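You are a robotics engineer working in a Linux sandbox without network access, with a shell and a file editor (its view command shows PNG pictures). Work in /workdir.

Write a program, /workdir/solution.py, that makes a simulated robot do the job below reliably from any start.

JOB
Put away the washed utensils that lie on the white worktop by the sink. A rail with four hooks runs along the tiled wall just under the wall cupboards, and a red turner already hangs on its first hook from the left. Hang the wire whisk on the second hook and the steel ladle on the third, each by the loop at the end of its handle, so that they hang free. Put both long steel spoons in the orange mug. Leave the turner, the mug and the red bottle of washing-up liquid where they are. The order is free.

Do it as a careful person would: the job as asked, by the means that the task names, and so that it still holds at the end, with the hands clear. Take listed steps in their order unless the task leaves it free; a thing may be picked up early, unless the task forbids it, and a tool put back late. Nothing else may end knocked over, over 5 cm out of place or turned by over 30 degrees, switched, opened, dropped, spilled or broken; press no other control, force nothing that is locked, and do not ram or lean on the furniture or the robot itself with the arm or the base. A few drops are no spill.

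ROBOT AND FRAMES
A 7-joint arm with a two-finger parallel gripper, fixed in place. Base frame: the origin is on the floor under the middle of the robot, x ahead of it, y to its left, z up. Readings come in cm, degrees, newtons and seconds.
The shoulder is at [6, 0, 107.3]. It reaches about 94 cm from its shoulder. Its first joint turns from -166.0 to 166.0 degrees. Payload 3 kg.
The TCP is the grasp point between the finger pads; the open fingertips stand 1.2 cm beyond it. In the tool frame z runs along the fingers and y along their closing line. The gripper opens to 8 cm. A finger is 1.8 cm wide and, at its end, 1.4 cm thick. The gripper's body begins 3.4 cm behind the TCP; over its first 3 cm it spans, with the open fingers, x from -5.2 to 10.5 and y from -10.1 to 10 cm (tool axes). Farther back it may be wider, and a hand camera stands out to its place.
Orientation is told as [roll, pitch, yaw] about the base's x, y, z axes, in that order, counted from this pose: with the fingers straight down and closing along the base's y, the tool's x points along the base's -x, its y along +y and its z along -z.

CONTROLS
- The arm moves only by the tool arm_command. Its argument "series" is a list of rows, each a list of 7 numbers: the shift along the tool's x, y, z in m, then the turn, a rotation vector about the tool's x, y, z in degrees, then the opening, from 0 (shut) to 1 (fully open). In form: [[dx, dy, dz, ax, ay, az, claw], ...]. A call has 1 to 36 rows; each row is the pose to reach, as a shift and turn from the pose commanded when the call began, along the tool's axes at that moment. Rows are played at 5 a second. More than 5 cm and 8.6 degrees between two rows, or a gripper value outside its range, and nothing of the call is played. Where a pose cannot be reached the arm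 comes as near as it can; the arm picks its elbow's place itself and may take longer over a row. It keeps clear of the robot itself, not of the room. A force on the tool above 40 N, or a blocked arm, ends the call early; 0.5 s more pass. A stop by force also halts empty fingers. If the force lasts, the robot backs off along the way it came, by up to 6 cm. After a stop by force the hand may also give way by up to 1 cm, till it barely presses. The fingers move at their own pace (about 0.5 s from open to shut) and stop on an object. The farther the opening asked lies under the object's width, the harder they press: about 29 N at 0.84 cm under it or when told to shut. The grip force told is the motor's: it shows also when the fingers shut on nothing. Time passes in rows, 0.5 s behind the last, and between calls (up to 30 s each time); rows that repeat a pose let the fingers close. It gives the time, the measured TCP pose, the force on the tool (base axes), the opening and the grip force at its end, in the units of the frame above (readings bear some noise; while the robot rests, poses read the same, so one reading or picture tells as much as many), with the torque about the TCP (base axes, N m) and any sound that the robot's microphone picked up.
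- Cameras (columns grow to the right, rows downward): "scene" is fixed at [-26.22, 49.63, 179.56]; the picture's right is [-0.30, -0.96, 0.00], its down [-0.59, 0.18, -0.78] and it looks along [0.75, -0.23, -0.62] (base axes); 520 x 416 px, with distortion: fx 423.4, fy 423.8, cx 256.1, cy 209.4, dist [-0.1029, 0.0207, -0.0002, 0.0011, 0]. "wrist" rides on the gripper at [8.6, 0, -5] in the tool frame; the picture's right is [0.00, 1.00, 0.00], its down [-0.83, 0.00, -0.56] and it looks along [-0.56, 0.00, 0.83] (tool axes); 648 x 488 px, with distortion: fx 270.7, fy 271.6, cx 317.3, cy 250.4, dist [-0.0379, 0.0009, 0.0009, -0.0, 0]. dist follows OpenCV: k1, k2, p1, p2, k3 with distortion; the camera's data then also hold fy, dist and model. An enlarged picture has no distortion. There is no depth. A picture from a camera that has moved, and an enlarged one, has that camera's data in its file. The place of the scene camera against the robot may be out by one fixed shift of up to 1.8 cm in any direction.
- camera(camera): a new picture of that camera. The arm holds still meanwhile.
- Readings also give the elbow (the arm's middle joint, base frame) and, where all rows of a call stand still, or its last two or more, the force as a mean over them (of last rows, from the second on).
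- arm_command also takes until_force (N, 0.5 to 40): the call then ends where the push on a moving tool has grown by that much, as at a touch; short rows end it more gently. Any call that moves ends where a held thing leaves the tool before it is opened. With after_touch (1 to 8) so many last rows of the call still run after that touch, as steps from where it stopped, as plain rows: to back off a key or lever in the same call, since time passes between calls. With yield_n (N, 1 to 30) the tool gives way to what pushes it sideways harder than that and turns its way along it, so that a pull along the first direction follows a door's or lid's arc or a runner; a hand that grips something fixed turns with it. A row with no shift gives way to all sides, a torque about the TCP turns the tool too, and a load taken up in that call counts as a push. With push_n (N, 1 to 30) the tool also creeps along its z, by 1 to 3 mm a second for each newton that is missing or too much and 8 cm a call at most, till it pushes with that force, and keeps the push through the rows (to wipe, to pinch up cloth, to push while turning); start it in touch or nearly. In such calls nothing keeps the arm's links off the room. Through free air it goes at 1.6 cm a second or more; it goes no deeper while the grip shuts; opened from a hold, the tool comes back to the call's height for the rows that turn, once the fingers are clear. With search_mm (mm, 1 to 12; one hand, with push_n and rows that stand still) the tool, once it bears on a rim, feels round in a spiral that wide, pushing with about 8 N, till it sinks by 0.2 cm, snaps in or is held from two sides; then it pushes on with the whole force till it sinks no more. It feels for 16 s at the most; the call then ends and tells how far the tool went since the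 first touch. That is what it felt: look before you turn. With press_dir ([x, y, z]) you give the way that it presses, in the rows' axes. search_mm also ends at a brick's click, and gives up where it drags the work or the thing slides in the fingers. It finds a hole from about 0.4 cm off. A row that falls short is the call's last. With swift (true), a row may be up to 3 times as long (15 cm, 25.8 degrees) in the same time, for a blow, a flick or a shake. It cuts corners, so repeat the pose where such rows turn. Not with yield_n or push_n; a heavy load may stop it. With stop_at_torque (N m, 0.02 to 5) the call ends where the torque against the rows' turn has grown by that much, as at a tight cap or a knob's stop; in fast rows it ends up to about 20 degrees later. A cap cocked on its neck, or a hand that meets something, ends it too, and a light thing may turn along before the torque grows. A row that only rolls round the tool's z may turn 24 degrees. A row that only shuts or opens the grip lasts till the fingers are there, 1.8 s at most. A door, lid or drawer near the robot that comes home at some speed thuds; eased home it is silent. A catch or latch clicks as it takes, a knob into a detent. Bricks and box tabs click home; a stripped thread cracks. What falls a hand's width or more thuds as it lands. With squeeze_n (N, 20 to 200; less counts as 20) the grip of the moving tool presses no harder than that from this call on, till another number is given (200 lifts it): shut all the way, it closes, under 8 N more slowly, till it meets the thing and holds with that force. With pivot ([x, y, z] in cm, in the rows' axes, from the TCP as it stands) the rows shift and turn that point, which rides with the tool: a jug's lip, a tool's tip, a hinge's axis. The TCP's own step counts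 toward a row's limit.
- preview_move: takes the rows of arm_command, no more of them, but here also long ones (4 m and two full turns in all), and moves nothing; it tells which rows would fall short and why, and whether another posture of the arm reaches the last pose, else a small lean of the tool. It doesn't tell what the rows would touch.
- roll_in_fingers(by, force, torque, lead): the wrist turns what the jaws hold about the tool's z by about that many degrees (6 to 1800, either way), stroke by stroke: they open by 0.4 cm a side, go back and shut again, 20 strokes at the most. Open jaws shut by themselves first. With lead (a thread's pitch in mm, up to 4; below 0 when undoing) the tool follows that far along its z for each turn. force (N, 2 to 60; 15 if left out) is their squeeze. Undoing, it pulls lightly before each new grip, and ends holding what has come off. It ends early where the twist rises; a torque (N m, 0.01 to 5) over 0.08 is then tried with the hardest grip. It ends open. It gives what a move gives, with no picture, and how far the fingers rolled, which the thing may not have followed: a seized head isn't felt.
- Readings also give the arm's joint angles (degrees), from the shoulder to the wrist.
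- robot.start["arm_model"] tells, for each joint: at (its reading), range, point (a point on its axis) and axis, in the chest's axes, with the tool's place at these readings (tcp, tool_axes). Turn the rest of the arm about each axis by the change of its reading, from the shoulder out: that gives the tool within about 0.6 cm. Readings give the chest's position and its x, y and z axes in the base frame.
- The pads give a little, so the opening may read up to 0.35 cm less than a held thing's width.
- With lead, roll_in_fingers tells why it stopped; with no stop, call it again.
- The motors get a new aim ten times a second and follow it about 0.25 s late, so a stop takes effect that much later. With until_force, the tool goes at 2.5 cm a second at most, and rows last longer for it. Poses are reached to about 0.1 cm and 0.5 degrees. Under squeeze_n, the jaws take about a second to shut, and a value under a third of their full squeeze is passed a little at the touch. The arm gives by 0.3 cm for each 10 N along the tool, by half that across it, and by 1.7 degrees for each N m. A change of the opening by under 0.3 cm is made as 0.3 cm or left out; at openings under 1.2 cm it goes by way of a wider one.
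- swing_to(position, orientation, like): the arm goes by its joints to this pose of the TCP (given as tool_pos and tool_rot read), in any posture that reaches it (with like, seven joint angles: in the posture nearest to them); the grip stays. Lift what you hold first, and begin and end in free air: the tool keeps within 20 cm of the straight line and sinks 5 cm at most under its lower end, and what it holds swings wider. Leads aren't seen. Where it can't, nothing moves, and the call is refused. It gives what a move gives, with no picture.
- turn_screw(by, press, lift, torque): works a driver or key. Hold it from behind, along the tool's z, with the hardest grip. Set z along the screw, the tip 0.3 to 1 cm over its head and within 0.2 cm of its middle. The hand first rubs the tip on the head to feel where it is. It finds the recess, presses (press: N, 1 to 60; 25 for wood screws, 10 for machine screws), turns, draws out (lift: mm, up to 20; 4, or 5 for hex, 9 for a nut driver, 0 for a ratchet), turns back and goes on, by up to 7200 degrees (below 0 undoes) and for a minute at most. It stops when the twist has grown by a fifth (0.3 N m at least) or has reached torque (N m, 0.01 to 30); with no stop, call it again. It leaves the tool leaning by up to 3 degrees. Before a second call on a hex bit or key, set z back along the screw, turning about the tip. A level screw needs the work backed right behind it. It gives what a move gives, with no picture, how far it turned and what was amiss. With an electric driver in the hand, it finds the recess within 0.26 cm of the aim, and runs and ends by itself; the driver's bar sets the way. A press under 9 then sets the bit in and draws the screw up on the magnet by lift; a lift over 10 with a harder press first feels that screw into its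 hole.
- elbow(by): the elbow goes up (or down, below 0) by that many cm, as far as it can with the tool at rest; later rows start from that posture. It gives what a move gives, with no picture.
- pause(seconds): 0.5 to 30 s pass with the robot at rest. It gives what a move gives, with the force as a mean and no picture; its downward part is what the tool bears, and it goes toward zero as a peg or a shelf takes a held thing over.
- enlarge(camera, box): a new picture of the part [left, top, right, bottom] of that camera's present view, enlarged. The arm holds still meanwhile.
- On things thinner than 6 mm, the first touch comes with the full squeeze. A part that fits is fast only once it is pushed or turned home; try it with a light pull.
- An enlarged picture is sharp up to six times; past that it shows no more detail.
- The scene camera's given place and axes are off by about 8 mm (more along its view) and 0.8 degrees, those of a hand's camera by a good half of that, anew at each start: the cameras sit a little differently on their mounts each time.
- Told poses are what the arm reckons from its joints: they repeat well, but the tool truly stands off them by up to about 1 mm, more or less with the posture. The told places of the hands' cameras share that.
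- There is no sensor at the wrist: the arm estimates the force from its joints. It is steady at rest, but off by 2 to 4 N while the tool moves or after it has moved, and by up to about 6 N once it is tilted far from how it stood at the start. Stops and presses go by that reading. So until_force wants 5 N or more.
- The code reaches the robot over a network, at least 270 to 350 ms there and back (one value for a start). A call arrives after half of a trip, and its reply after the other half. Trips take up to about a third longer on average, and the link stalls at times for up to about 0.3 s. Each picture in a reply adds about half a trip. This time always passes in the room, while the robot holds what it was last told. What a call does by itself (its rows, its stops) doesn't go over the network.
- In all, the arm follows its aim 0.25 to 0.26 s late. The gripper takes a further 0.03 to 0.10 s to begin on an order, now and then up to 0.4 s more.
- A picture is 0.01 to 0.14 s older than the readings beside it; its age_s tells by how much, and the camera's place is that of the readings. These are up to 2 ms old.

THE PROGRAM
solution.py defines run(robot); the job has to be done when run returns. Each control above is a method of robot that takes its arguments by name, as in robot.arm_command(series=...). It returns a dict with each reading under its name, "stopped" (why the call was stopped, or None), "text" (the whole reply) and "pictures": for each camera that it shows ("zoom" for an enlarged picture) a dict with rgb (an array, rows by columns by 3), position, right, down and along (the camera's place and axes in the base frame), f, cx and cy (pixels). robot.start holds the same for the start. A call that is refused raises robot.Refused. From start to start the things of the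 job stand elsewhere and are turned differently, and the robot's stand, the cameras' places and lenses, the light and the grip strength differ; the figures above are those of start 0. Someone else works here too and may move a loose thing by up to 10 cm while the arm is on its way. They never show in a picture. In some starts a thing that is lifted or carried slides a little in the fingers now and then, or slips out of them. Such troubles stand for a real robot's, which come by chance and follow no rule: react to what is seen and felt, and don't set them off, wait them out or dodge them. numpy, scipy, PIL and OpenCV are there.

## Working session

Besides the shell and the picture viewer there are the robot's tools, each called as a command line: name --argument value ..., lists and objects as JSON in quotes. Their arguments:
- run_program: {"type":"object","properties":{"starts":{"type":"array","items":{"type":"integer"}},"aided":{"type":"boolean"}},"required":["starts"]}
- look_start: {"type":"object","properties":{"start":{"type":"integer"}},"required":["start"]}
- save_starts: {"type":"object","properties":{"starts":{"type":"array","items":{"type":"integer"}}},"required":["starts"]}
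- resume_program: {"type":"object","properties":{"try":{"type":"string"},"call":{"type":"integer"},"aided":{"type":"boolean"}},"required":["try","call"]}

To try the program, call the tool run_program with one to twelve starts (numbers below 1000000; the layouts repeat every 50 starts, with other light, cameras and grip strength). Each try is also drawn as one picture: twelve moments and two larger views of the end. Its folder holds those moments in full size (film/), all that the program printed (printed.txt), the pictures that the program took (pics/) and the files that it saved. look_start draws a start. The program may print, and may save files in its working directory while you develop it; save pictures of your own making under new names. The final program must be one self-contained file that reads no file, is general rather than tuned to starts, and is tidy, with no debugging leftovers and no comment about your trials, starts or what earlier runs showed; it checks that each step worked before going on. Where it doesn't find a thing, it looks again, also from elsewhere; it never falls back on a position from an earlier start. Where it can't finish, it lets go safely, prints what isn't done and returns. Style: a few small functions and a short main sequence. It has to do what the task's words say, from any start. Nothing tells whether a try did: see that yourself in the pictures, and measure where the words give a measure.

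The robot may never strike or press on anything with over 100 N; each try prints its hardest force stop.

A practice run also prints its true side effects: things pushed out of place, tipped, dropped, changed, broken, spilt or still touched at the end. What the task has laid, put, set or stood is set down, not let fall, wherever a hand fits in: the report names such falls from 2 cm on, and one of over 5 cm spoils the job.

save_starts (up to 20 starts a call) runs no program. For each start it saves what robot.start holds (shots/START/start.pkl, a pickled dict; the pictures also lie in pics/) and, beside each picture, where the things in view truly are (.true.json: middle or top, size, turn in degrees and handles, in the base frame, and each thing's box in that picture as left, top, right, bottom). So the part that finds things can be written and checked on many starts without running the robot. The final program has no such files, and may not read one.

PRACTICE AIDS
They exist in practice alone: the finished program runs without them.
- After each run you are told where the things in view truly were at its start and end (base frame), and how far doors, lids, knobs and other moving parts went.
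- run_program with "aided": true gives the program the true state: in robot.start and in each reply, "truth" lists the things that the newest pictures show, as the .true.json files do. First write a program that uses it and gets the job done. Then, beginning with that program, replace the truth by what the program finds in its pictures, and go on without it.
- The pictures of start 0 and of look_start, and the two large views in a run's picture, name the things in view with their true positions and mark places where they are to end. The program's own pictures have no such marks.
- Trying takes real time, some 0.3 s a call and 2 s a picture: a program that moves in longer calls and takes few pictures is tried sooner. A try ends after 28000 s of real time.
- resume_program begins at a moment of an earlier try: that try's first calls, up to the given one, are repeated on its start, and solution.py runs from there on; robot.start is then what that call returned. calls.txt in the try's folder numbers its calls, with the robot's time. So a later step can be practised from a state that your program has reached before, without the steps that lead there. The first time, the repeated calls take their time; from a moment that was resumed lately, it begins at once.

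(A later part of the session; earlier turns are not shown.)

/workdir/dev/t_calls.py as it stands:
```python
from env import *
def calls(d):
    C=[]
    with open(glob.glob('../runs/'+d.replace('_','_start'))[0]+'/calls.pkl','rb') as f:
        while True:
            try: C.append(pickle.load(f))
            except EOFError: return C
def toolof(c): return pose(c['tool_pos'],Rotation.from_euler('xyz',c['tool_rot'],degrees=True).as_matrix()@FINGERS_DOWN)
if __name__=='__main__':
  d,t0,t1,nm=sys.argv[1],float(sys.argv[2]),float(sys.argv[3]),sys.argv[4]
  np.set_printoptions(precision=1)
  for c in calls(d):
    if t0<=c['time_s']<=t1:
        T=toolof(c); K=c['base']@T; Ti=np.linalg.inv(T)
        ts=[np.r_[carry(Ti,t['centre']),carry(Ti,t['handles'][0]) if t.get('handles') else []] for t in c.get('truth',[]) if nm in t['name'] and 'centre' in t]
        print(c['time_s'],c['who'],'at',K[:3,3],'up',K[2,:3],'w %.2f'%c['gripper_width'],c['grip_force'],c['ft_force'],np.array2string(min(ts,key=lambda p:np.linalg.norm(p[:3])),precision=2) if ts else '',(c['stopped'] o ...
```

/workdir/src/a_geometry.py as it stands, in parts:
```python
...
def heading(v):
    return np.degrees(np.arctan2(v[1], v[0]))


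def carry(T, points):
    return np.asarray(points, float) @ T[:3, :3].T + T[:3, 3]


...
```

```bash
cd /workdir/dev; python t_calls.py 032_54 244 268 ladle | cut -c1-170; echo; python t_calls.py 032_59 245 273 ladle | cut -c1-170; echo;  python t_calls.py 032_56 362 420 ladle | cut -c1-170
```

```text
246.8 close_on at [-41.2 -24.6  92.3] up [ 0. -0. -1.] w 2.97 0.0 [1.6, 3.7, -0.6] [ 4.79 -0.69 -2.89 10.26 -0.66  0.03] 
248.5 close_on at [-41.2 -24.6  92.3] up [ 0. -0. -1.] w 1.12 26.8 [1.9, 3.7, -0.7] [ 4.71 -0.2  -2.88 10.26 -0.1   0.04] 
249.9 pick at [-41.3 -24.6  94.3] up [ 0. -0. -1.] w 1.12 26.8 [1.0, 2.3, -5.2] [ 4.76 -0.17 -2.82 10.31 -0.07  0.  ] 
252.1 pick at [-41.2 -24.6 105.3] up [ 0. -0. -1.] w 1.12 26.7 [1.3, 0.8, -2.9] [ 4.7  -0.19 -2.87 10.24 -0.09  0.05] 
255.9 thread_ladle at [-39.4 -23.2 106. ] up [ 0.  -0.1 -1. ] w 1.12 26.7 [1.1, -1.1, -2.9] [ 4.72 -0.22 -2.8  10.25 -0.11  0.04] 
257.4 thread_ladle at [-37.4 -21.6 106.6] up [-0.1 -0.2 -1. ] w 1.12 27.2 [1.6, 0.5, -3.9] [ 4.73 -0.25 -2.8  10.22 -0.14  0.07] 
258.9 thread_ladle at [-35.4 -19.8 107.4] up [-0.2 -0.2 -1. ] w 1.12 26.6 [2.6, -0.5, -2.7] [ 4.68 -0.16 -2.8  10.19 -0.04 -0.  ] 
260.7 thread_ladle at [-33.4 -18.1 108.3] up [-0.4 -0.1 -0.9] w 1.12 26.7 [1.9, 0.5, -4.1] [ 4.7  -0.17 -2.86 10.25 -0.03  0.04] 
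262.1 thread_ladle at [-31.3 -16.4 109.4] up [-0.5  0.  -0.9] w 1.12 26.6 [1.0, 1.3, -3.3] [ 4.75 -0.14 -2.85 10.26  0.02  0.07] 
263.7 thread_ladle at [-29.4 -14.6 110.6] up [-0.5  0.2 -0.8] w 1.12 27.4 [0.3, 1.8, -4.5] [ 4.71 -0.11 -2.79 10.28  0.02  0.06] 
265.6 thread_ladle at [-26.  -11.8 112.9] up [-0.4  0.6 -0.7] w 0.00 21.1 [0.2, 0.2, -3.0] [ 10.32 -10.42  10.94  16.34  -9.21  11.31] the held thing left the tool; the c
266.9 free_hand at [-26.  -11.8 113. ] up [-0.4  0.6 -0.7] w 0.00 21.2 [0.3, 0.2, -3.0] [ 10.32 -10.    11.14  16.38  -9.01  11.43] 

245.4 close_on at [-46.7 -30.2  92.4] up [-0.1 -0.  -1. ] w 2.94 0.1 [0.8, -0.1, -1.3] [ 4.28 -0.44 -3.33 10.   -0.33 -1.  ] 
247.1 close_on at [-46.7 -30.3  92.4] up [-0.1 -0.  -1. ] w 1.09 36.7 [0.7, -0.1, -1.3] [ 4.21 -0.17 -3.33  9.99  0.03 -1.  ] 
248.6 pick at [-46.8 -30.2  94.3] up [-0.1 -0.  -1. ] w 1.09 37.0 [0.5, 0.1, -2.1] [ 4.24 -0.15 -3.24 10.01  0.05 -1.02] 
250.8 pick at [-46.8 -30.2 105.3] up [-0.1 -0.  -1. ] w 1.09 37.1 [1.0, 0.0, -2.3] [ 4.23 -0.11 -3.26 10.03 -0.04 -1.04] 
253.5 thread_ladle at [-45.3 -28.9 106.6] up [-0.1 -0.1 -1. ] w 1.09 36.8 [0.0, 0.0, -1.3] [ 4.2  -0.12 -3.27  9.99  0.   -1.05] 
255.0 thread_ladle at [-43.6 -27.5 107.9] up [-0.2 -0.1 -1. ] w 1.09 37.2 [1.2, -0.2, -2.8] [ 4.22 -0.18 -3.24  9.96 -0.07 -1.04] 
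256.5 thread_ladle at [-41.7 -25.9 109.1] up [-0.3 -0.1 -1. ] w 1.09 36.8 [1.1, -0.7, -1.5] [ 4.26 -0.15 -3.29 10.03 -0.05 -1.02] 
258.0 thread_ladle at [-39.7 -24.4 110.5] up [-0.4 -0.  -0.9] w 1.09 36.5 [1.7, -1.0, -2.1] [ 4.16 -0.2  -3.27  9.92 -0.02 -1.04] 
259.5 thread_ladle at [-37.6 -22.8 112. ] up [-0.5  0.1 -0.9] w 1.09 37.3 [0.5, -1.7, -1.5] [ 4.19 -0.15 -3.26  9.94 -0.06 -0.96] 
261.0 thread_ladle at [-35.3 -21.1 113.5] up [-0.5  0.3 -0.8] w 1.09 37.0 [2.0, -1.6, -0.7] [ 4.13 -0.14 -3.3   9.95 -0.05 -1.06] 
262.6 thread_ladle at [-32.9 -19.5 115. ] up [-0.4  0.5 -0.8] w 1.09 36.9 [1.9, -2.0, -1.2] [ 4.29 -0.2  -3.22 10.12 -0.1  -1.21] 
264.1 thread_ladle at [-30.4 -18.  116.6] up [-0.3  0.6 -0.7] w 1.09 37.0 [0.9, -0.5, -2.5] [ 4.3  -0.17 -3.23 10.14 -0.03 -1.28] 
265.7 thread_ladle at [-28.  -16.4 118.2] up [-0.1  0.8 -0.6] w 1.09 36.6 [1.9, -1.3, -1.7] [ 4.23 -0.16 -3.26 10.08 -0.01 -1.24] 
267.2 thread_ladle at [-25.5 -15.  119.8] up [ 0.1  0.8 -0.5] w 1.09 36.7 [1.2, -2.1, -0.6] [ 4.29 -0.21 -3.25 10.09 -0.02 -1.25] 
268.7 thread_ladle at [-23.  -13.8 121.6] up [ 0.4  0.8 -0.5] w 1.09 36.9 [0.9, -3.3, -2.3] [ 4.32 -0.13 -3.25 10.12 -0.03 -1.22] 
270.2 thread_ladle at [-20.5 -12.6 123.2] up [ 0.6  0.7 -0.4] w 1.15 1.3 [0.9, -3.1, -0.3] [ 3.86 -0.25 -3.01  9.63 -0.01 -0.93] 
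271.1 thread_ladle at [-20.5 -12.6 123.2] up [ 0.6  0.7 -0.4] w 0.00 25.8 [1.3, -2.1, 0.0] [ -8.74 -23.37  19.48  -5.64 -26.43  23.87] the held thing left the tool; the c
272.4 free_hand at [-20.5 -12.6 123.2] up [ 0.6  0.7 -0.4] w 0.00 26.0 [1.2, -1.9, -0.1] [-14.23 -28.29  23.02 -15.09 -32.03  27.92] 

365.1 close_on at [ -4.8 -21.  135.2] up [0.2 0.9 0.2] w 7.97 0.1 [2.1, -4.1, 0.1] [ 18.74 -40.01 -25.3   12.69 -41.2  -24.98] 
366.5 close_on at [ -5.7 -21.1 132.4] up [0.  1.  0.1] w 7.97 0.0 [0.6, -4.3, -0.9] [ 25.37 -35.69 -19.97  19.7  -38.01 -19.25] 
367.9 close_on at [ -6.8 -21.6 129.6] up [-0.2  1.  -0. ] w 7.97 0.1 [1.3, -2.2, -0.6] [ 31.46 -29.19 -14.28  26.39 -32.54 -13.19] 
369.3 close_on at [ -8.2 -22.5 126.8] up [-0.4  0.9 -0.1] w 7.97 0.1 [0.3, -3.4, -1.2] [ 35.49 -20.99  -9.06  31.2  -25.17  -7.62] 
370.7 close_on at [ -9.6 -23.5 124.3] up [-0.6  0.8 -0.3] w 7.97 0.1 [2.2, -3.1, -0.9] [ 37.4  -11.65  -4.04  34.01 -16.5   -2.28] 
372.0 close_on at [-11.3 -24.8 121.8] up [-0.7  0.6 -0.4] w 7.97 0.0 [0.9, -2.4, -0.1] [36.34 -2.19  0.45 33.9  -7.49  2.46] 
373.5 close_on at [-13.2 -26.1 119.5] up [-0.8  0.4 -0.5] w 7.97 0.1 [1.7, -2.4, -1.2] [32.6   6.76  4.53 31.19  1.19  6.78] 
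374.8 close_on at [-15.1 -27.8 117.5] up [-0.8  0.2 -0.6] w 7.97 0.1 [2.5, -2.2, 0.3] [26.45 14.11  8.11 26.06  8.45 10.52] 
376.2 close_on at [-17.2 -26.8 115.1] up [-0.7  0.  -0.7] w 7.97 0.0 [1.8, -1.7, -0.4] [18.69 17.88 10.13 19.45 12.23 12.48] 
377.6 close_on at [-19.2 -26.1 113. ] up [-0.6 -0.1 -0.8] w 7.97 0.2 [1.8, -2.0, -0.9] [10.94 19.16 11.43 12.89 13.78 13.71] 
379.1 close_on at [-21.2 -25.7 111.1] up [-0.5 -0.2 -0.9] w 7.97 0.0 [0.7, -1.3, 0.0] [ 3.64 18.1  12.09  6.79 13.29 14.32] 
380.6 close_on at [-23.  -25.3 109.5] up [-0.3 -0.3 -0.9] w 7.97 0.1 [2.5, -0.7, -0.6] [-2.16 15.15 12.23  2.03 11.22 14.47] 
382.1 close_on at [-24.9 -25.2 108. ] up [-0.2 -0.3 -0.9] w 7.97 0.0 [1.5, 0.0, -1.4] [-6.19 10.81 11.96 -1.12  8.07 14.17] 
384.2 close_on at [-26.4 -24.9 106.8] up [-0.1 -0.2 -1. ] w 7.97 0.1 [1.5, -1.3, -1.4] [-8.27  6.18 11.29 -2.69  4.88 13.56] 
385.8 close_on at [-29.3 -24.3 104.8] up [ 0.  0. -1.] w 7.97 0.1 [0.9, -0.6, -0.7] [-7.04 -1.6   9.52 -1.7   0.18 12.03] 
388.4 close_on at [-41.  -24.4  96.3] up [ 0. -0. -1.] w 2.93 0.0 [0.5, 0.1, -0.3] [ 4.91 -1.65  1.54 10.28  0.05  4.06] 
390.4 close_on at [-40.9 -24.5  96.3] up [ 0. -0. -1.] w 2.93 0.0 [0.6, 0.7, -0.6] [ 4.88 -1.79  1.5  10.27 -0.14  4.01] 
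393.6 close_on at [-40.8 -24.5  92.3] up [ 0. -0. -1.] w 2.93 0.0 [2.4, -0.9, -0.4] [ 4.89 -1.76 -2.51 10.28 -0.1  -0.01] 
395.2 close_on at [-40.7 -24.5  92.4] up [ 0. -0. -1.] w 0.98 31.2 [1.5, -0.4, 2.3] [ 4.76 -2.14 -2.31 10.23 -0.43  0.09] 
396.6 pick at [-40.8 -24.4  94.4] up [ 0. -0. -1.] w 0.43 31.4 [0.5, -0.4, 2.7] [ 4.89 -3.57  0.63 10.23 -0.65  1.79] 
398.7 pick at [-40.7 -24.4 105.3] up [ 0.  0. -1.] w 0.36 30.9 [1.0, -0.5, -2.6] [ 4.78 -3.58  1.39 10.2  -0.58  2.01] 
399.9 free_hand at [-40.7 -24.5 105.3] up [ 0. -0. -1.] w 0.36 31.3 [0.9, -0.8, -2.8] [ 4.78 -3.61  1.37 10.2  -0.61  1.98] 
401.4 lay_down at [-40.  -26.  105.4] up [ 0. -0. -1.] w 0.36 30.9 [1.7, -0.8, -2.4] [ 4.75 -3.59  1.34 10.17 -0.68  2.04] 
402.8 lay_down at [-40.  -26.   97.5] up [ 0. -0. -1.] w 0.36 31.4 [1.0, 0.2, -1.6] [ 4.76 -3.67  1.45 10.18 -0.62  2.04] 
405.5 lay_down at [-40.  -26.1  94.9] up [ 0. -0. -1.] w 0.36 30.7 [1.8, -0.8, -1.1] [ 4.75 -3.64  1.42 10.1  -0.65  2.2 ] stopped in row 9: the force on the tool changed
407.2 lay_down at [-40.  -26.1  94.9] up [ 0. -0. -1.] w 2.95 0.1 [2.0, -0.7, -1.8] [ 4.76 -3.63  1.43 10.18 -0.71  2.2 ] 
410.4 lay_down at [-40.4 -26.1 105.9] up [ 0. -0. -1.] w 7.99 0.0 [1.6, -0.9, -1.8] [ 4.76 -3.59 12.39 10.17 -0.68 13.19] 
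412.3 see_hanging at [-33.2 -25.9 111.5] up [ 0.2  0.4 -0.9] w 7.99 0.0 [1.9, -1.6, -2.5] [ -4.3  -10.98  13.93  -0.22  -7.59  17.14] 
414.0 see_hanging at [-26.8 -20.1 118.9] up [ 0.3  0.7 -0.6] w 7.99 0.1 [1.1, -2.1, -1.7] [-14.45 -19.68  10.75 -12.62 -16.93  16.  ] 
415.7 see_hanging at [-23.6 -10.  125.9] up [ 0.2  0.9 -0.3] w 7.99 0.0 [1.4, -2.9, -0.5] [-22.17 -28.84   1.59 -23.07 -27.55   7.59] 
417.5 see_hanging at [-24.5   1.7 130.7] up [-0.  1. -0.] w 7.99 0.1 [1.5, -4.8, -0.4] [-23.16 -37.14 -12.22 -26.41 -37.75  -6.98] 
```

```bash
cd /workdir/dev; python t_calls.py 032_58 555 563 spoon | cut -c1-170; python t_calls.py 032_59 471 479 spoon | cut -c1-170; python t_calls.py 032_60 562 570 spoon | cut -c1-170; grep -h -B4 "met something" ../runs/032_start{58,60}/log.txt | cut -c1-200; grep -h " down " ../runs/032*/log.txt | cut -c1-100 | head -50
```

```text
555.7 close_on at [-33.7 -37.4  92.2] up [-0.1 -0.  -1. ] w 2.61 0.2 [0.2, 0.8, 4.3] [-4.26 -0.2   1.45] 
557.3 close_on at [-33.7 -37.4  92.2] up [-0.1 -0.  -1. ] w 0.73 41.8 [0.0, 0.6, 4.2] [-4.28  0.01  1.35] 
558.7 pick at [-33.8 -37.5  94.1] up [-0.1  0.  -1. ] w 0.73 42.3 [1.3, 0.3, -1.8] [-4.28 -0.04  1.42] 
560.6 pick at [-33.7 -37.5 104.8] up [-0.1 -0.  -1. ] w 0.00 30.6 [1.1, 0.4, -1.6] [-0.29  0.91 13.71] stopped in row 6: the held thing left the tool; th
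561.8 free_hand at [-33.7 -37.5 104.8] up [-0.1  0.  -1. ] w 0.00 30.3 [0.5, 0.7, -1.1] [-0.27  0.91 13.7 ] 
473.2 close_on at [-40.1 -50.7  92.3] up [-0.1  0.  -1. ] w 2.63 1.0 [-0.5, -0.2, 5.1] [-5.42  0.19  1.62] 
475.0 close_on at [-40.1 -50.7  92.3] up [-0.1  0.  -1. ] w 0.76 37.5 [0.0, 0.5, 5.5] [-5.38 -0.02  1.6 ] 
476.6 pick at [-40.1 -50.7  94.1] up [-0.1  0.  -1. ] w 0.00 25.6 [0.6, 0.4, -2.9] [-4.48  0.06  3.36] stopped in row 3: the held thing left the tool; th
477.9 free_hand at [-40.1 -50.7  94.1] up [-0.1  0.  -1. ] w 0.00 25.7 [0.4, 0.3, -3.0] [-4.48  0.06  3.34] 
564.0 close_on at [-42.5 -40.6  92.3] up [-0.1  0.  -1. ] w 2.62 0.1 [-0.1, -0.9, 4.2] [-5.33  0.11  1.62] 
565.6 close_on at [-42.6 -40.5  92.3] up [-0.1 -0.  -1. ] w 0.77 37.2 [-1.6, -1.7, 6.2] [-5.36  0.    1.62] 
567.1 pick at [-42.5 -40.5  94.2] up [-0.1  0.  -1. ] w 0.89 0.0 [-0.5, -1.3, -1.5] [-5.04  0.03  3.35] 
567.9 pick at [-42.5 -40.5  94.6] up [-0.1  0.  -1. ] w 0.00 27.5 [1.2, -0.4, -1.7] [-4.99  0.06  3.92] stopped in row 1: the held thing left the tool; th
569.1 free_hand at [-42.5 -40.5  94.7] up [-0.1  0.  -1. ] w 0.00 28.2 [0.8, -0.8, -1.8] [-5.    0.02  3.95] 
[234/487] end 0.13 1.00
[237/493] close ladle 0.47 [ 0.42 -0.49 -0.04 -0.04  0.   -0.47] 25
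[237/493] end -0.00 0.00
[240/498] down [ 0.05 -0.01 -4.    0.1   0.1  -0.09] [0.3, 0.8, 1.5] stopped in row 2: the force on the tool changed by as much as was asked; the commanded pose now lies on the row's line, as far alon
[240/498] FAILED the fingers met something on their way to the ladle
--
[154/337] loop 0.66 [-22.89 -12.65  92.11] 17.33 [9, 11]
[160/345] close whisk 0.88 [  0.08  -0.16  -0.08 -17.27  -0.51  -0.69] 12
[162/350] close whisk 0.46 [ -1.01   0.48  -0.23 -17.35   0.04   0.27] 13
[166/356] down [ 0.09 -0.12 -0.98  0.21  0.04  0.09] [0.4, -0.5, 1.8] stopped in row 7: the force on the tool changed by as much as was asked; the commanded pose now lies on the row's line, as far alo
[166/356] FAILED the fingers met something on their way to the whisk
[147/273] down [ 0.01 -0.04 -0.06  0.01 -0.16  0.09] [1.1, -1.1, 0.6] None
[252/477] down [-0.05  0.02  0.06  0.1   0.1  -0.01] [1.2, 1.3, -1.6] None
[341/657] down [ 0.01 -0.   -0.11  0.11  0.    0.08] [-0.4, -0.7, 2.6] None
[428/823] down [ 0.    0.01 -0.12  0.23 -0.14  0.05] [1.2, -1.9, 3.7] None
[145/329] down [ 0.02  0.01 -0.03 -0.15  0.07  0.23] [2.0, 1.7, -1.2] None
[247/536] down [-0.02  0.   -0.01  0.1   0.    0.05] [1.6, 3.7, -0.6] None
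[410/824] down [-0.05 -0.02 -0.03 -0.1  -0.2   0.05] [1.5, -1.9, -0.9] None
[417/839] lay down ladle [-22.  -20.   92.6   0.   -5.3   0. ]
[539/1056] down [ 0.03  0.04 -0.02  0.    0.   -0.11] [-0.5, -1.9, -2.0] None
[624/1218] down [ 0.02  0.02 -0.17  0.01 -0.    0.08] [2.6, -1.0, 4.4] None
[709/1376] down [ 0.03  0.03 -0.17  0.02  0.1   0.22] [1.4, 1.6, 5.2] None
[834/1589] down [-0.01  0.03 -0.05  0.   -0.2  -0.02] [2.2, -0.2, -0.4] None
[958/1779] down [-0.03 -0.04 -0.02 -0.    0.2   0.02] [2.9, 1.2, -0.5] None
[1157/2061] down [ 0.02 -0.05  0.02  0.1   0.    0.03] [0.7, -0.6, -0.5] None
[1164/2072] lay down ladle [-22.  -26.   92.6   0.   -5.3   0. ]
[274/533] down [-0.03  0.    0.   -0.03 -0.06 -0.12] [1.2, -0.4, -1.2] None
[394/764] down [-0.02  0.05  0.01  0.1  -0.1  -0.08] [2.4, -0.9, -0.4] None
[400/780] lay down ladle [-22.  -26.   92.6   0.   -5.3   0. ]
[609/1164] down [ 0.01  0.03 -0.16 -0.   -0.1  -0.03] [0.1, -1.9, 1.5] None
[695/1333] down [-0.   -0.03 -0.15 -0.12 -0.2  -0.2 ] [0.1, 0.3, 4.0] None
[133/267] down [-0.01 -0.   -0.03  0.02  0.04  0.06] [-1.6, 0.0, -1.1] None
[352/659] down [ 0.01 -0.02 -0.   -0.2  -0.    0.  ] [-0.9, -1.0, -1.4] None
[435/813] down [ 0.02  0.05 -0.13 -0.09  0.1   0.11] [1.0, -0.5, 0.8] None
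[517/953] down [ 0.01 -0.01 -0.12  0.02  0.1   0.2 ] [-1.0, 0.8, 1.9] None
[130/275] down [ 0.06 -0.06 -0.02 -0.07  0.1  -0.09] [-0.1, 2.3, 1.6] None
[240/498] down [ 0.05 -0.01 -4.    0.1   0.1  -0.09] [0.3, 0.8, 1.5] stopped in row 2: the force on 
[375/731] down [-0.02  0.02 -0.01  0.2   0.1   0.06] [0.3, 0.4, 1.7] None
[454/889] down [ 0.05  0.07 -0.15  0.1  -0.   -0.01] [-0.8, 0.2, 3.8] None
[556/1081] down [ 0.06  0.   -0.11  0.    0.1   0.03] [0.2, 0.8, 4.3] None
[657/1267] down [ 0.01 -0.05 -0.12 -0.01 -0.   -0.16] [0.3, 0.3, 5.8] None
[136/298] down [ 0.04 -0.04  0.04  0.08  0.09 -0.11] [2.1, 1.3, -0.4] None
[245/511] down [ 0.02  0.04 -0.03  0.19 -0.1  -0.12] [0.8, -0.1, -1.3] None
[399/802] down [ 0.04 -0.01 -0.15  0.01 -0.    0.08] [-0.7, 0.1, 3.9] None
[473/938] down [ 0.02  0.03 -0.16  0.01  0.1   0.09] [-0.5, -0.2, 5.1] None
[565/1122] down [ 0.04 -0.03 -0.18  0.01 -0.    0.11] [0.9, -0.1, 2.6] None
[166/356] down [ 0.09 -0.12 -0.98  0.21  0.04  0.09] [0.4, -0.5, 1.8] stopped in row 7: the force on
[299/603] down [-0.01 -0.06  0.01 -0.21 -0.11 -0.07] [0.5, -2.2, 0.0] None
[388/782] down [-0.01 -0.02 -0.02  0.09 -0.1   0.15] [-2.3, 1.7, -0.2] None
[478/955] down [ 0.04  0.03 -0.16  0.01  0.1   0.07] [-2.4, -1.5, 4.7] None
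[564/1127] down [ 0.07 -0.04 -0.17  0.01 -0.    0.11] [-0.1, -0.9, 4.2] None
[648/1281] down [ 0.01 -0.03 -0.17 -0.02  0.1  -0.23] [-1.0, -1.7, 4.7] None
```

```bash
cd /workdir/dev; cat > t_roll.py <<'EOF'
from t_calls import *
for d in sys.argv[1:]:
    last=None
    for c in calls(d):
        t=[t for t in c.get('truth',[]) if 'ladle' in t['name'] and 'centre' in t]
        if t and c['holding']!='ladle':
            t=t[0]; C,H=carry(c['base'],t['centre']),carry(c['base'],t['handles'][0]); yaw=t['yaw']+heading(c['base'][:3,0])
            row=np.r_[np.array(t['centre']),t['handles'][0]]
            if last is None or np.abs(row-last).max()>.35: print(d,c['time_s'],c['who'],'centre',C,'handle',H,'yaw %.0f'%yaw,'tilt',t.get('tilt'),'size',t.get('size')); last=row
EOF
python t_roll.py 032_54 032_56 032_57 032_58 032_59 031_72 031_68| cut -c1-180; grep -h "close ladle\|spot ladle" ../runs/032_start5[46]/log.txt | cut -c1-120
```

```text
032_54 3.5 free_hand centre [-36.52 -24.15  95.4 ] handle [-30.94 -24.23  92.7 ] yaw -180 tilt 0 size [30.9, 8.2, 8.7]
032_54 248.5 close_on centre [-36.63 -24.42  95.4 ] handle [-30.97 -24.55  92.7 ] yaw -181 tilt 0 size [30.9, 8.2, 8.7]
032_54 268.4 free_hand centre [-28.39 -13.44  95.  ] handle [-34.04 -14.16  92.7 ] yaw 21 tilt 28 size [30.9, 8.2, 8.7]
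032_54 412.0 close_on centre [-28.3  -13.96  95.  ] handle [-34.1  -14.12  92.7 ] yaw 16 tilt 31 size [30.9, 8.2, 8.7]
032_54 428.4 lay_down centre [-33.44 -22.11  94.5 ] handle [-38.68 -19.43  92.8 ] yaw -6 tilt 52 size [30.9, 8.2, 8.7]
032_54 540.3 close_on centre [-33.1  -23.28  94.5 ] handle [-38.54 -20.66  92.8 ] yaw -4 tilt 56 size [30.9, 8.2, 8.7]
032_54 835.5 close_on centre [-33.6  -23.62  94.1 ] handle [-38.69 -20.22  93.1 ] yaw -8 tilt 78 size [30.9, 8.2, 8.7]
032_54 841.5 free_hand centre [-33.32 -22.48  94.5 ] handle [-38.62 -19.87  92.8 ] yaw -5 tilt 52 size [30.9, 8.2, 8.7]
032_54 960.2 close_on centre [-33.05 -23.55  94.5 ] handle [-38.49 -21.07  92.8 ] yaw -3 tilt 55 size [30.9, 8.2, 8.7]
032_54 1159.2 close_on centre [-33.03 -24.14  94.5 ] handle [-38.55 -21.88  92.8 ] yaw -0 tilt 55 size [30.9, 8.2, 8.7]
032_54 1185.8 lay_down centre [-36.35 -22.23  93.7 ] handle [-30.84 -25.2   93.1 ] yaw -183 tilt 89 size [30.9, 8.2, 8.7]
032_56 3.3 free_hand centre [-36.15 -24.4   95.4 ] handle [-30.64 -24.57  92.7 ] yaw -180 tilt 0 size [30.9, 8.2, 8.7]
032_56 273.5 close_on centre [-35.96 -22.65  94.9 ] handle [-30.52 -24.56  92.7 ] yaw -184 tilt 32 size [30.9, 8.2, 8.7]
032_56 410.4 lay_down centre [-35.18 -22.44  93.7 ] handle [-29.74 -25.34  93.1 ] yaw -184 tilt 89 size [30.9, 8.2, 8.7]
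032_57 3.6 get_bearings centre [45.3 32.5 95.4] handle [49.3 36.4 92.7] yaw -135 tilt 0 size [30.9, 8.2, 8.7]
032_57 224.6 close_on centre [-41.42 -18.44  95.4 ] handle [-35.76 -18.55  92.7 ] yaw -181 tilt 0 size [30.9, 8.2, 8.7]
032_57 401.2 hang centre [  0.6 -12.  127.5] handle [  0.31  -9.88 133.3 ] yaw 65 tilt 95 size [30.9, 8.2, 8.7]
032_58 3.4 free_hand centre [-35.63 -23.86  95.4 ] handle [-30.03 -23.89  92.7 ] yaw 181 tilt 0 size [30.9, 8.2, 8.7]
032_58 123.3 close_on centre [-26.75 -25.2   95.4 ] handle [-21.15 -25.28  92.7 ] yaw -180 tilt 0 size [30.9, 8.2, 8.7]
032_58 236.7 close_on centre [-29.75 -25.72  95.4 ] handle [-24.15 -25.99  92.7 ] yaw 177 tilt 2 size [30.9, 8.2, 8.7]
032_58 245.1 free_hand centre [-29.75 -26.12  95.4 ] handle [-24.15 -26.29  92.7 ] yaw 177 tilt 4 size [30.9, 8.2, 8.7]
032_58 376.2 close_on centre [-29.76 -26.75  95.4 ] handle [-24.16 -26.99  92.7 ] yaw 178 tilt 4 size [30.9, 8.2, 8.7]
032_58 425.9 hang centre [  0.39 -11.35 127.5 ] handle [  0.16  -9.25 133.3 ] yaw 67 tilt 95 size [30.9, 8.2, 8.7]
032_59 3.4 free_hand centre [-42.15 -28.95  95.4 ] handle [-36.79 -27.51  92.7 ] yaw -165 tilt 0 size [30.9, 8.2, 8.7]
032_59 273.9 free_hand centre [-28.82  -2.32  86.4 ] handle [-30.74   1.    81.5 ] yaw -23 tilt 69 size [30.9, 8.2, 8.7]
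031_72 3.9 free_hand centre [-36.1  -24.39  95.4 ] handle [-30.44 -24.52  92.7 ] yaw -180 tilt 0 size [30.9, 8.2, 8.7]
031_72 244.1 close_on centre [-33.72 -19.87  95.4 ] handle [-28.13 -19.93  92.7 ] yaw -180 tilt 0 size [30.9, 8.2, 8.7]
031_72 382.4 free_hand centre [-33.5  -20.29  95.4 ] handle [-27.84 -20.29  92.7 ] yaw -178 tilt 0 size [30.9, 8.2, 8.7]
031_72 507.5 close_on centre [-33.45 -20.88  95.4 ] handle [-27.79 -20.86  92.7 ] yaw -179 tilt 0 size [30.9, 8.2, 8.7]
031_72 513.1 free_hand centre [-33.03 -21.02  95.4 ] handle [-27.44 -20.93  92.7 ] yaw -179 tilt 0 size [30.9, 8.2, 8.7]
031_72 816.0 hang centre [  0.39 -11.96 127.5 ] handle [  0.11  -9.83 133.3 ] yaw 72 tilt 95 size [30.9, 8.2, 8.7]
031_68 4.0 get_bearings centre [29.  55.  95.4] handle [29.1 60.6 92.7] yaw -90 tilt 0 size [30.9, 8.2, 8.7]
031_68 438.1 lay_down centre [-35.92 -25.96  95.4 ] handle [-30.32 -25.93  92.7 ] yaw -180 tilt 2 size [30.9, 8.2, 8.7]
031_68 589.6 hang centre [  0.56  -8.82 127.5 ] handle [  0.15 -10.92 133.3 ] yaw -69 tilt 95 size [30.9, 8.2, 8.7]
031_68 591.5 see_hanging centre [  0.16  -8.72 127.5 ] handle [ -0.05 -10.82 133.3 ] yaw -77 tilt 95 size [30.9, 8.2, 8.7]
[20/72] spot ladle 0.54 [-22.6  -24.22] -0.20
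[20/115] spot ladle 0.52 [-22.52 -24.23] -0.28
[239/525] close ladle 0.65 [-0.68 -0.52  0.06 -0.07 -0.   -0.8 ] 22
[242/530] close ladle 0.67 [-0.52  0.07  0.05  0.07  0.    0.81] 23
[325/691] spot ladle 0.65 [-20.15  -8.81] 20.92
[402/813] close ladle 0.71 [ 0.55 -0.15 -0.05 -0.05  0.   -0.58] 35
[405/818] close ladle 0.89 [-0.19  0.21  0.02  0.05 -0.    0.54] 36
[454/914] spot ladle 0.47 [-47.03 -19.42] -179.18
[454/928] spot ladle 0.47 [-47.03 -18.67] 177.19
[531/1042] close ladle 0.61 [-0.38  1.3   0.03  0.18 -0.    1.93] 44
[533/1047] close ladle 0.65 [-0.61 -0.1   0.06 -0.03  0.   -0.34] 45
[580/1140] spot ladle 0.41 [-23.21 -20.88] -3.58
[580/1161] spot ladle 0.41 [-23.16 -20.9 ] -3.62
[825/1579] close ladle 0.64 [ 0.01  0.11 -0.    0.25 -0.    2.71] 66
[828/1584] close ladle 0.66 [-0.63  0.37  0.06 -0.    0.   -0.03] 67
[868/1655] spot ladle 0.47 [-47.35 -19.04] 176.59
[868/1668] spot ladle 0.46 [-47.35 -18.97] 176.53
[950/1769] close ladle 0.61 [-0.73  1.63  0.07  0.38 -0.    4.08] 76
[953/1773] close ladle 0.66 [-0.74 -0.14  0.07 -0.02 -0.   -0.26] 77
[999/1847] spot ladle 0.37 [-47.33 -20.02] 179.63
[999/1851] spot ladle 0.38 [-47.2  -20.02] 179.39
[1076/1952] spot ladle 0.46 [-47.08 -20.82] -176.73
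[1076/1956] spot ladle 0.45 [-47.01 -20.88] -176.28
[1150/2053] close ladle 0.58 [-1.71  0.91  0.16 -0.06 -0.   -0.68] 93
[1152/2056] close ladle 0.66 [-0.76 -0.09  0.07 -0.03 -0.   -0.3 ] 94
[1221/2171] spot ladle 0.37 [-22.37 -25.6 ] 12.45
[1221/2181] spot ladle 0.37 [-19.28 -25.09] 12.18
[1287/2277] spot ladle 0.34 [-22.29 -26.03] -4.39
[1287/2281] spot ladle 0.34 [-22.23 -26.08] -4.53
[1342/2355] spot ladle 0.40 [-22.33 -25.78] 11.79
[1342/2365] spot ladle 0.40 [-22.33 -25.78] 11.80
[1409/2459] spot ladle 0.36 [-22.68 -25.61] 11.49
[1409/2463] spot ladle 0.36 [-22.67 -25.62] 11.42
[1466/2552] spot ladle 0.38 [-22.35 -25.7 ] 12.01
[1466/2557] spot ladle 0.38 [-22.33 -25.7 ] 12.03
[31/73] spot ladle 0.65 [-22.46 -24.28] 0.56
[153/318] spot ladle 0.56 [-22.82 -24.15] 0.32
[153/341] spot ladle 0.62 [-22.78 -24.26] 0.26
[386/753] close ladle 0.57 [-0.01 -0.43  0.   -0.12  0.   -1.31] 35
[388/758] close ladle 0.57 [ 0.32 -0.12 -0.03 -0.02 -0.   -0.22] 36
[439/864] spot ladle 0.43 [-33.49 -51.29] -107.65
[439/876] spot ladle 0.40 [-21.63 -26.7 ] -10.02
[519/991] close ladle 0.28 [ 0.27  0.49 -0.02  0.03 -0.    0.36] 44
[559/1072] spot ladle 0.48 [-33.31 -51.49] -107.31
[559/1091] spot ladle 0.37 [-21.44 -26.1 ] -0.23
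[784/1522] spot ladle 0.42 [-21.52 -26.74] -10.12
[784/1527] spot ladle 0.42 [-21.52 -26.74] -10.13
[866/1644] close ladle 0.28 [ 0.3   0.03 -0.03 -0.1   0.   -1.05] 71
[898/1713] spot ladle 0.39 [-21.47 -26.17] -0.52
[898/1720] spot ladle 0.40 [-21.38 -26.1 ] -0.36
[995/1839] close ladle 0.28 [ 0.08 -0.08 -0.01 -0.09  0.   -0.96] 81
[1029/1893] spot ladle 0.39 [-21.67 -26.76] -10.20
[1029/1897] spot ladle 0.39 [-21.66 -26.76] -10.18
[1081/1978] spot ladle 0.40 [-21.32 -26.22] -1.18
[1081/1982] spot ladle 0.40 [-21.44 -26.21] -0.86
[1148/2077] spot ladle 0.40 [-21.54 -26.76] -10.35
[1148/2081] spot ladle 0.40 [-21.57 -26.76] -10.36
[1210/2179] spot ladle 0.39 [-21.43 -26.23] -1.05
[1210/2184] spot ladle 0.40 [-21.31 -26.23] -1.22
[1272/2275] spot ladle 0.40 [-21.66 -26.69] -10.14
[1272/2279] spot ladle 0.40 [-21.65 -26.68] -10.14
[1336/2372] spot ladle 0.38 [-21.52 -26.24] -0.97
[1336/2378] spot ladle 0.41 [-21.36 -26.18] -0.66
```

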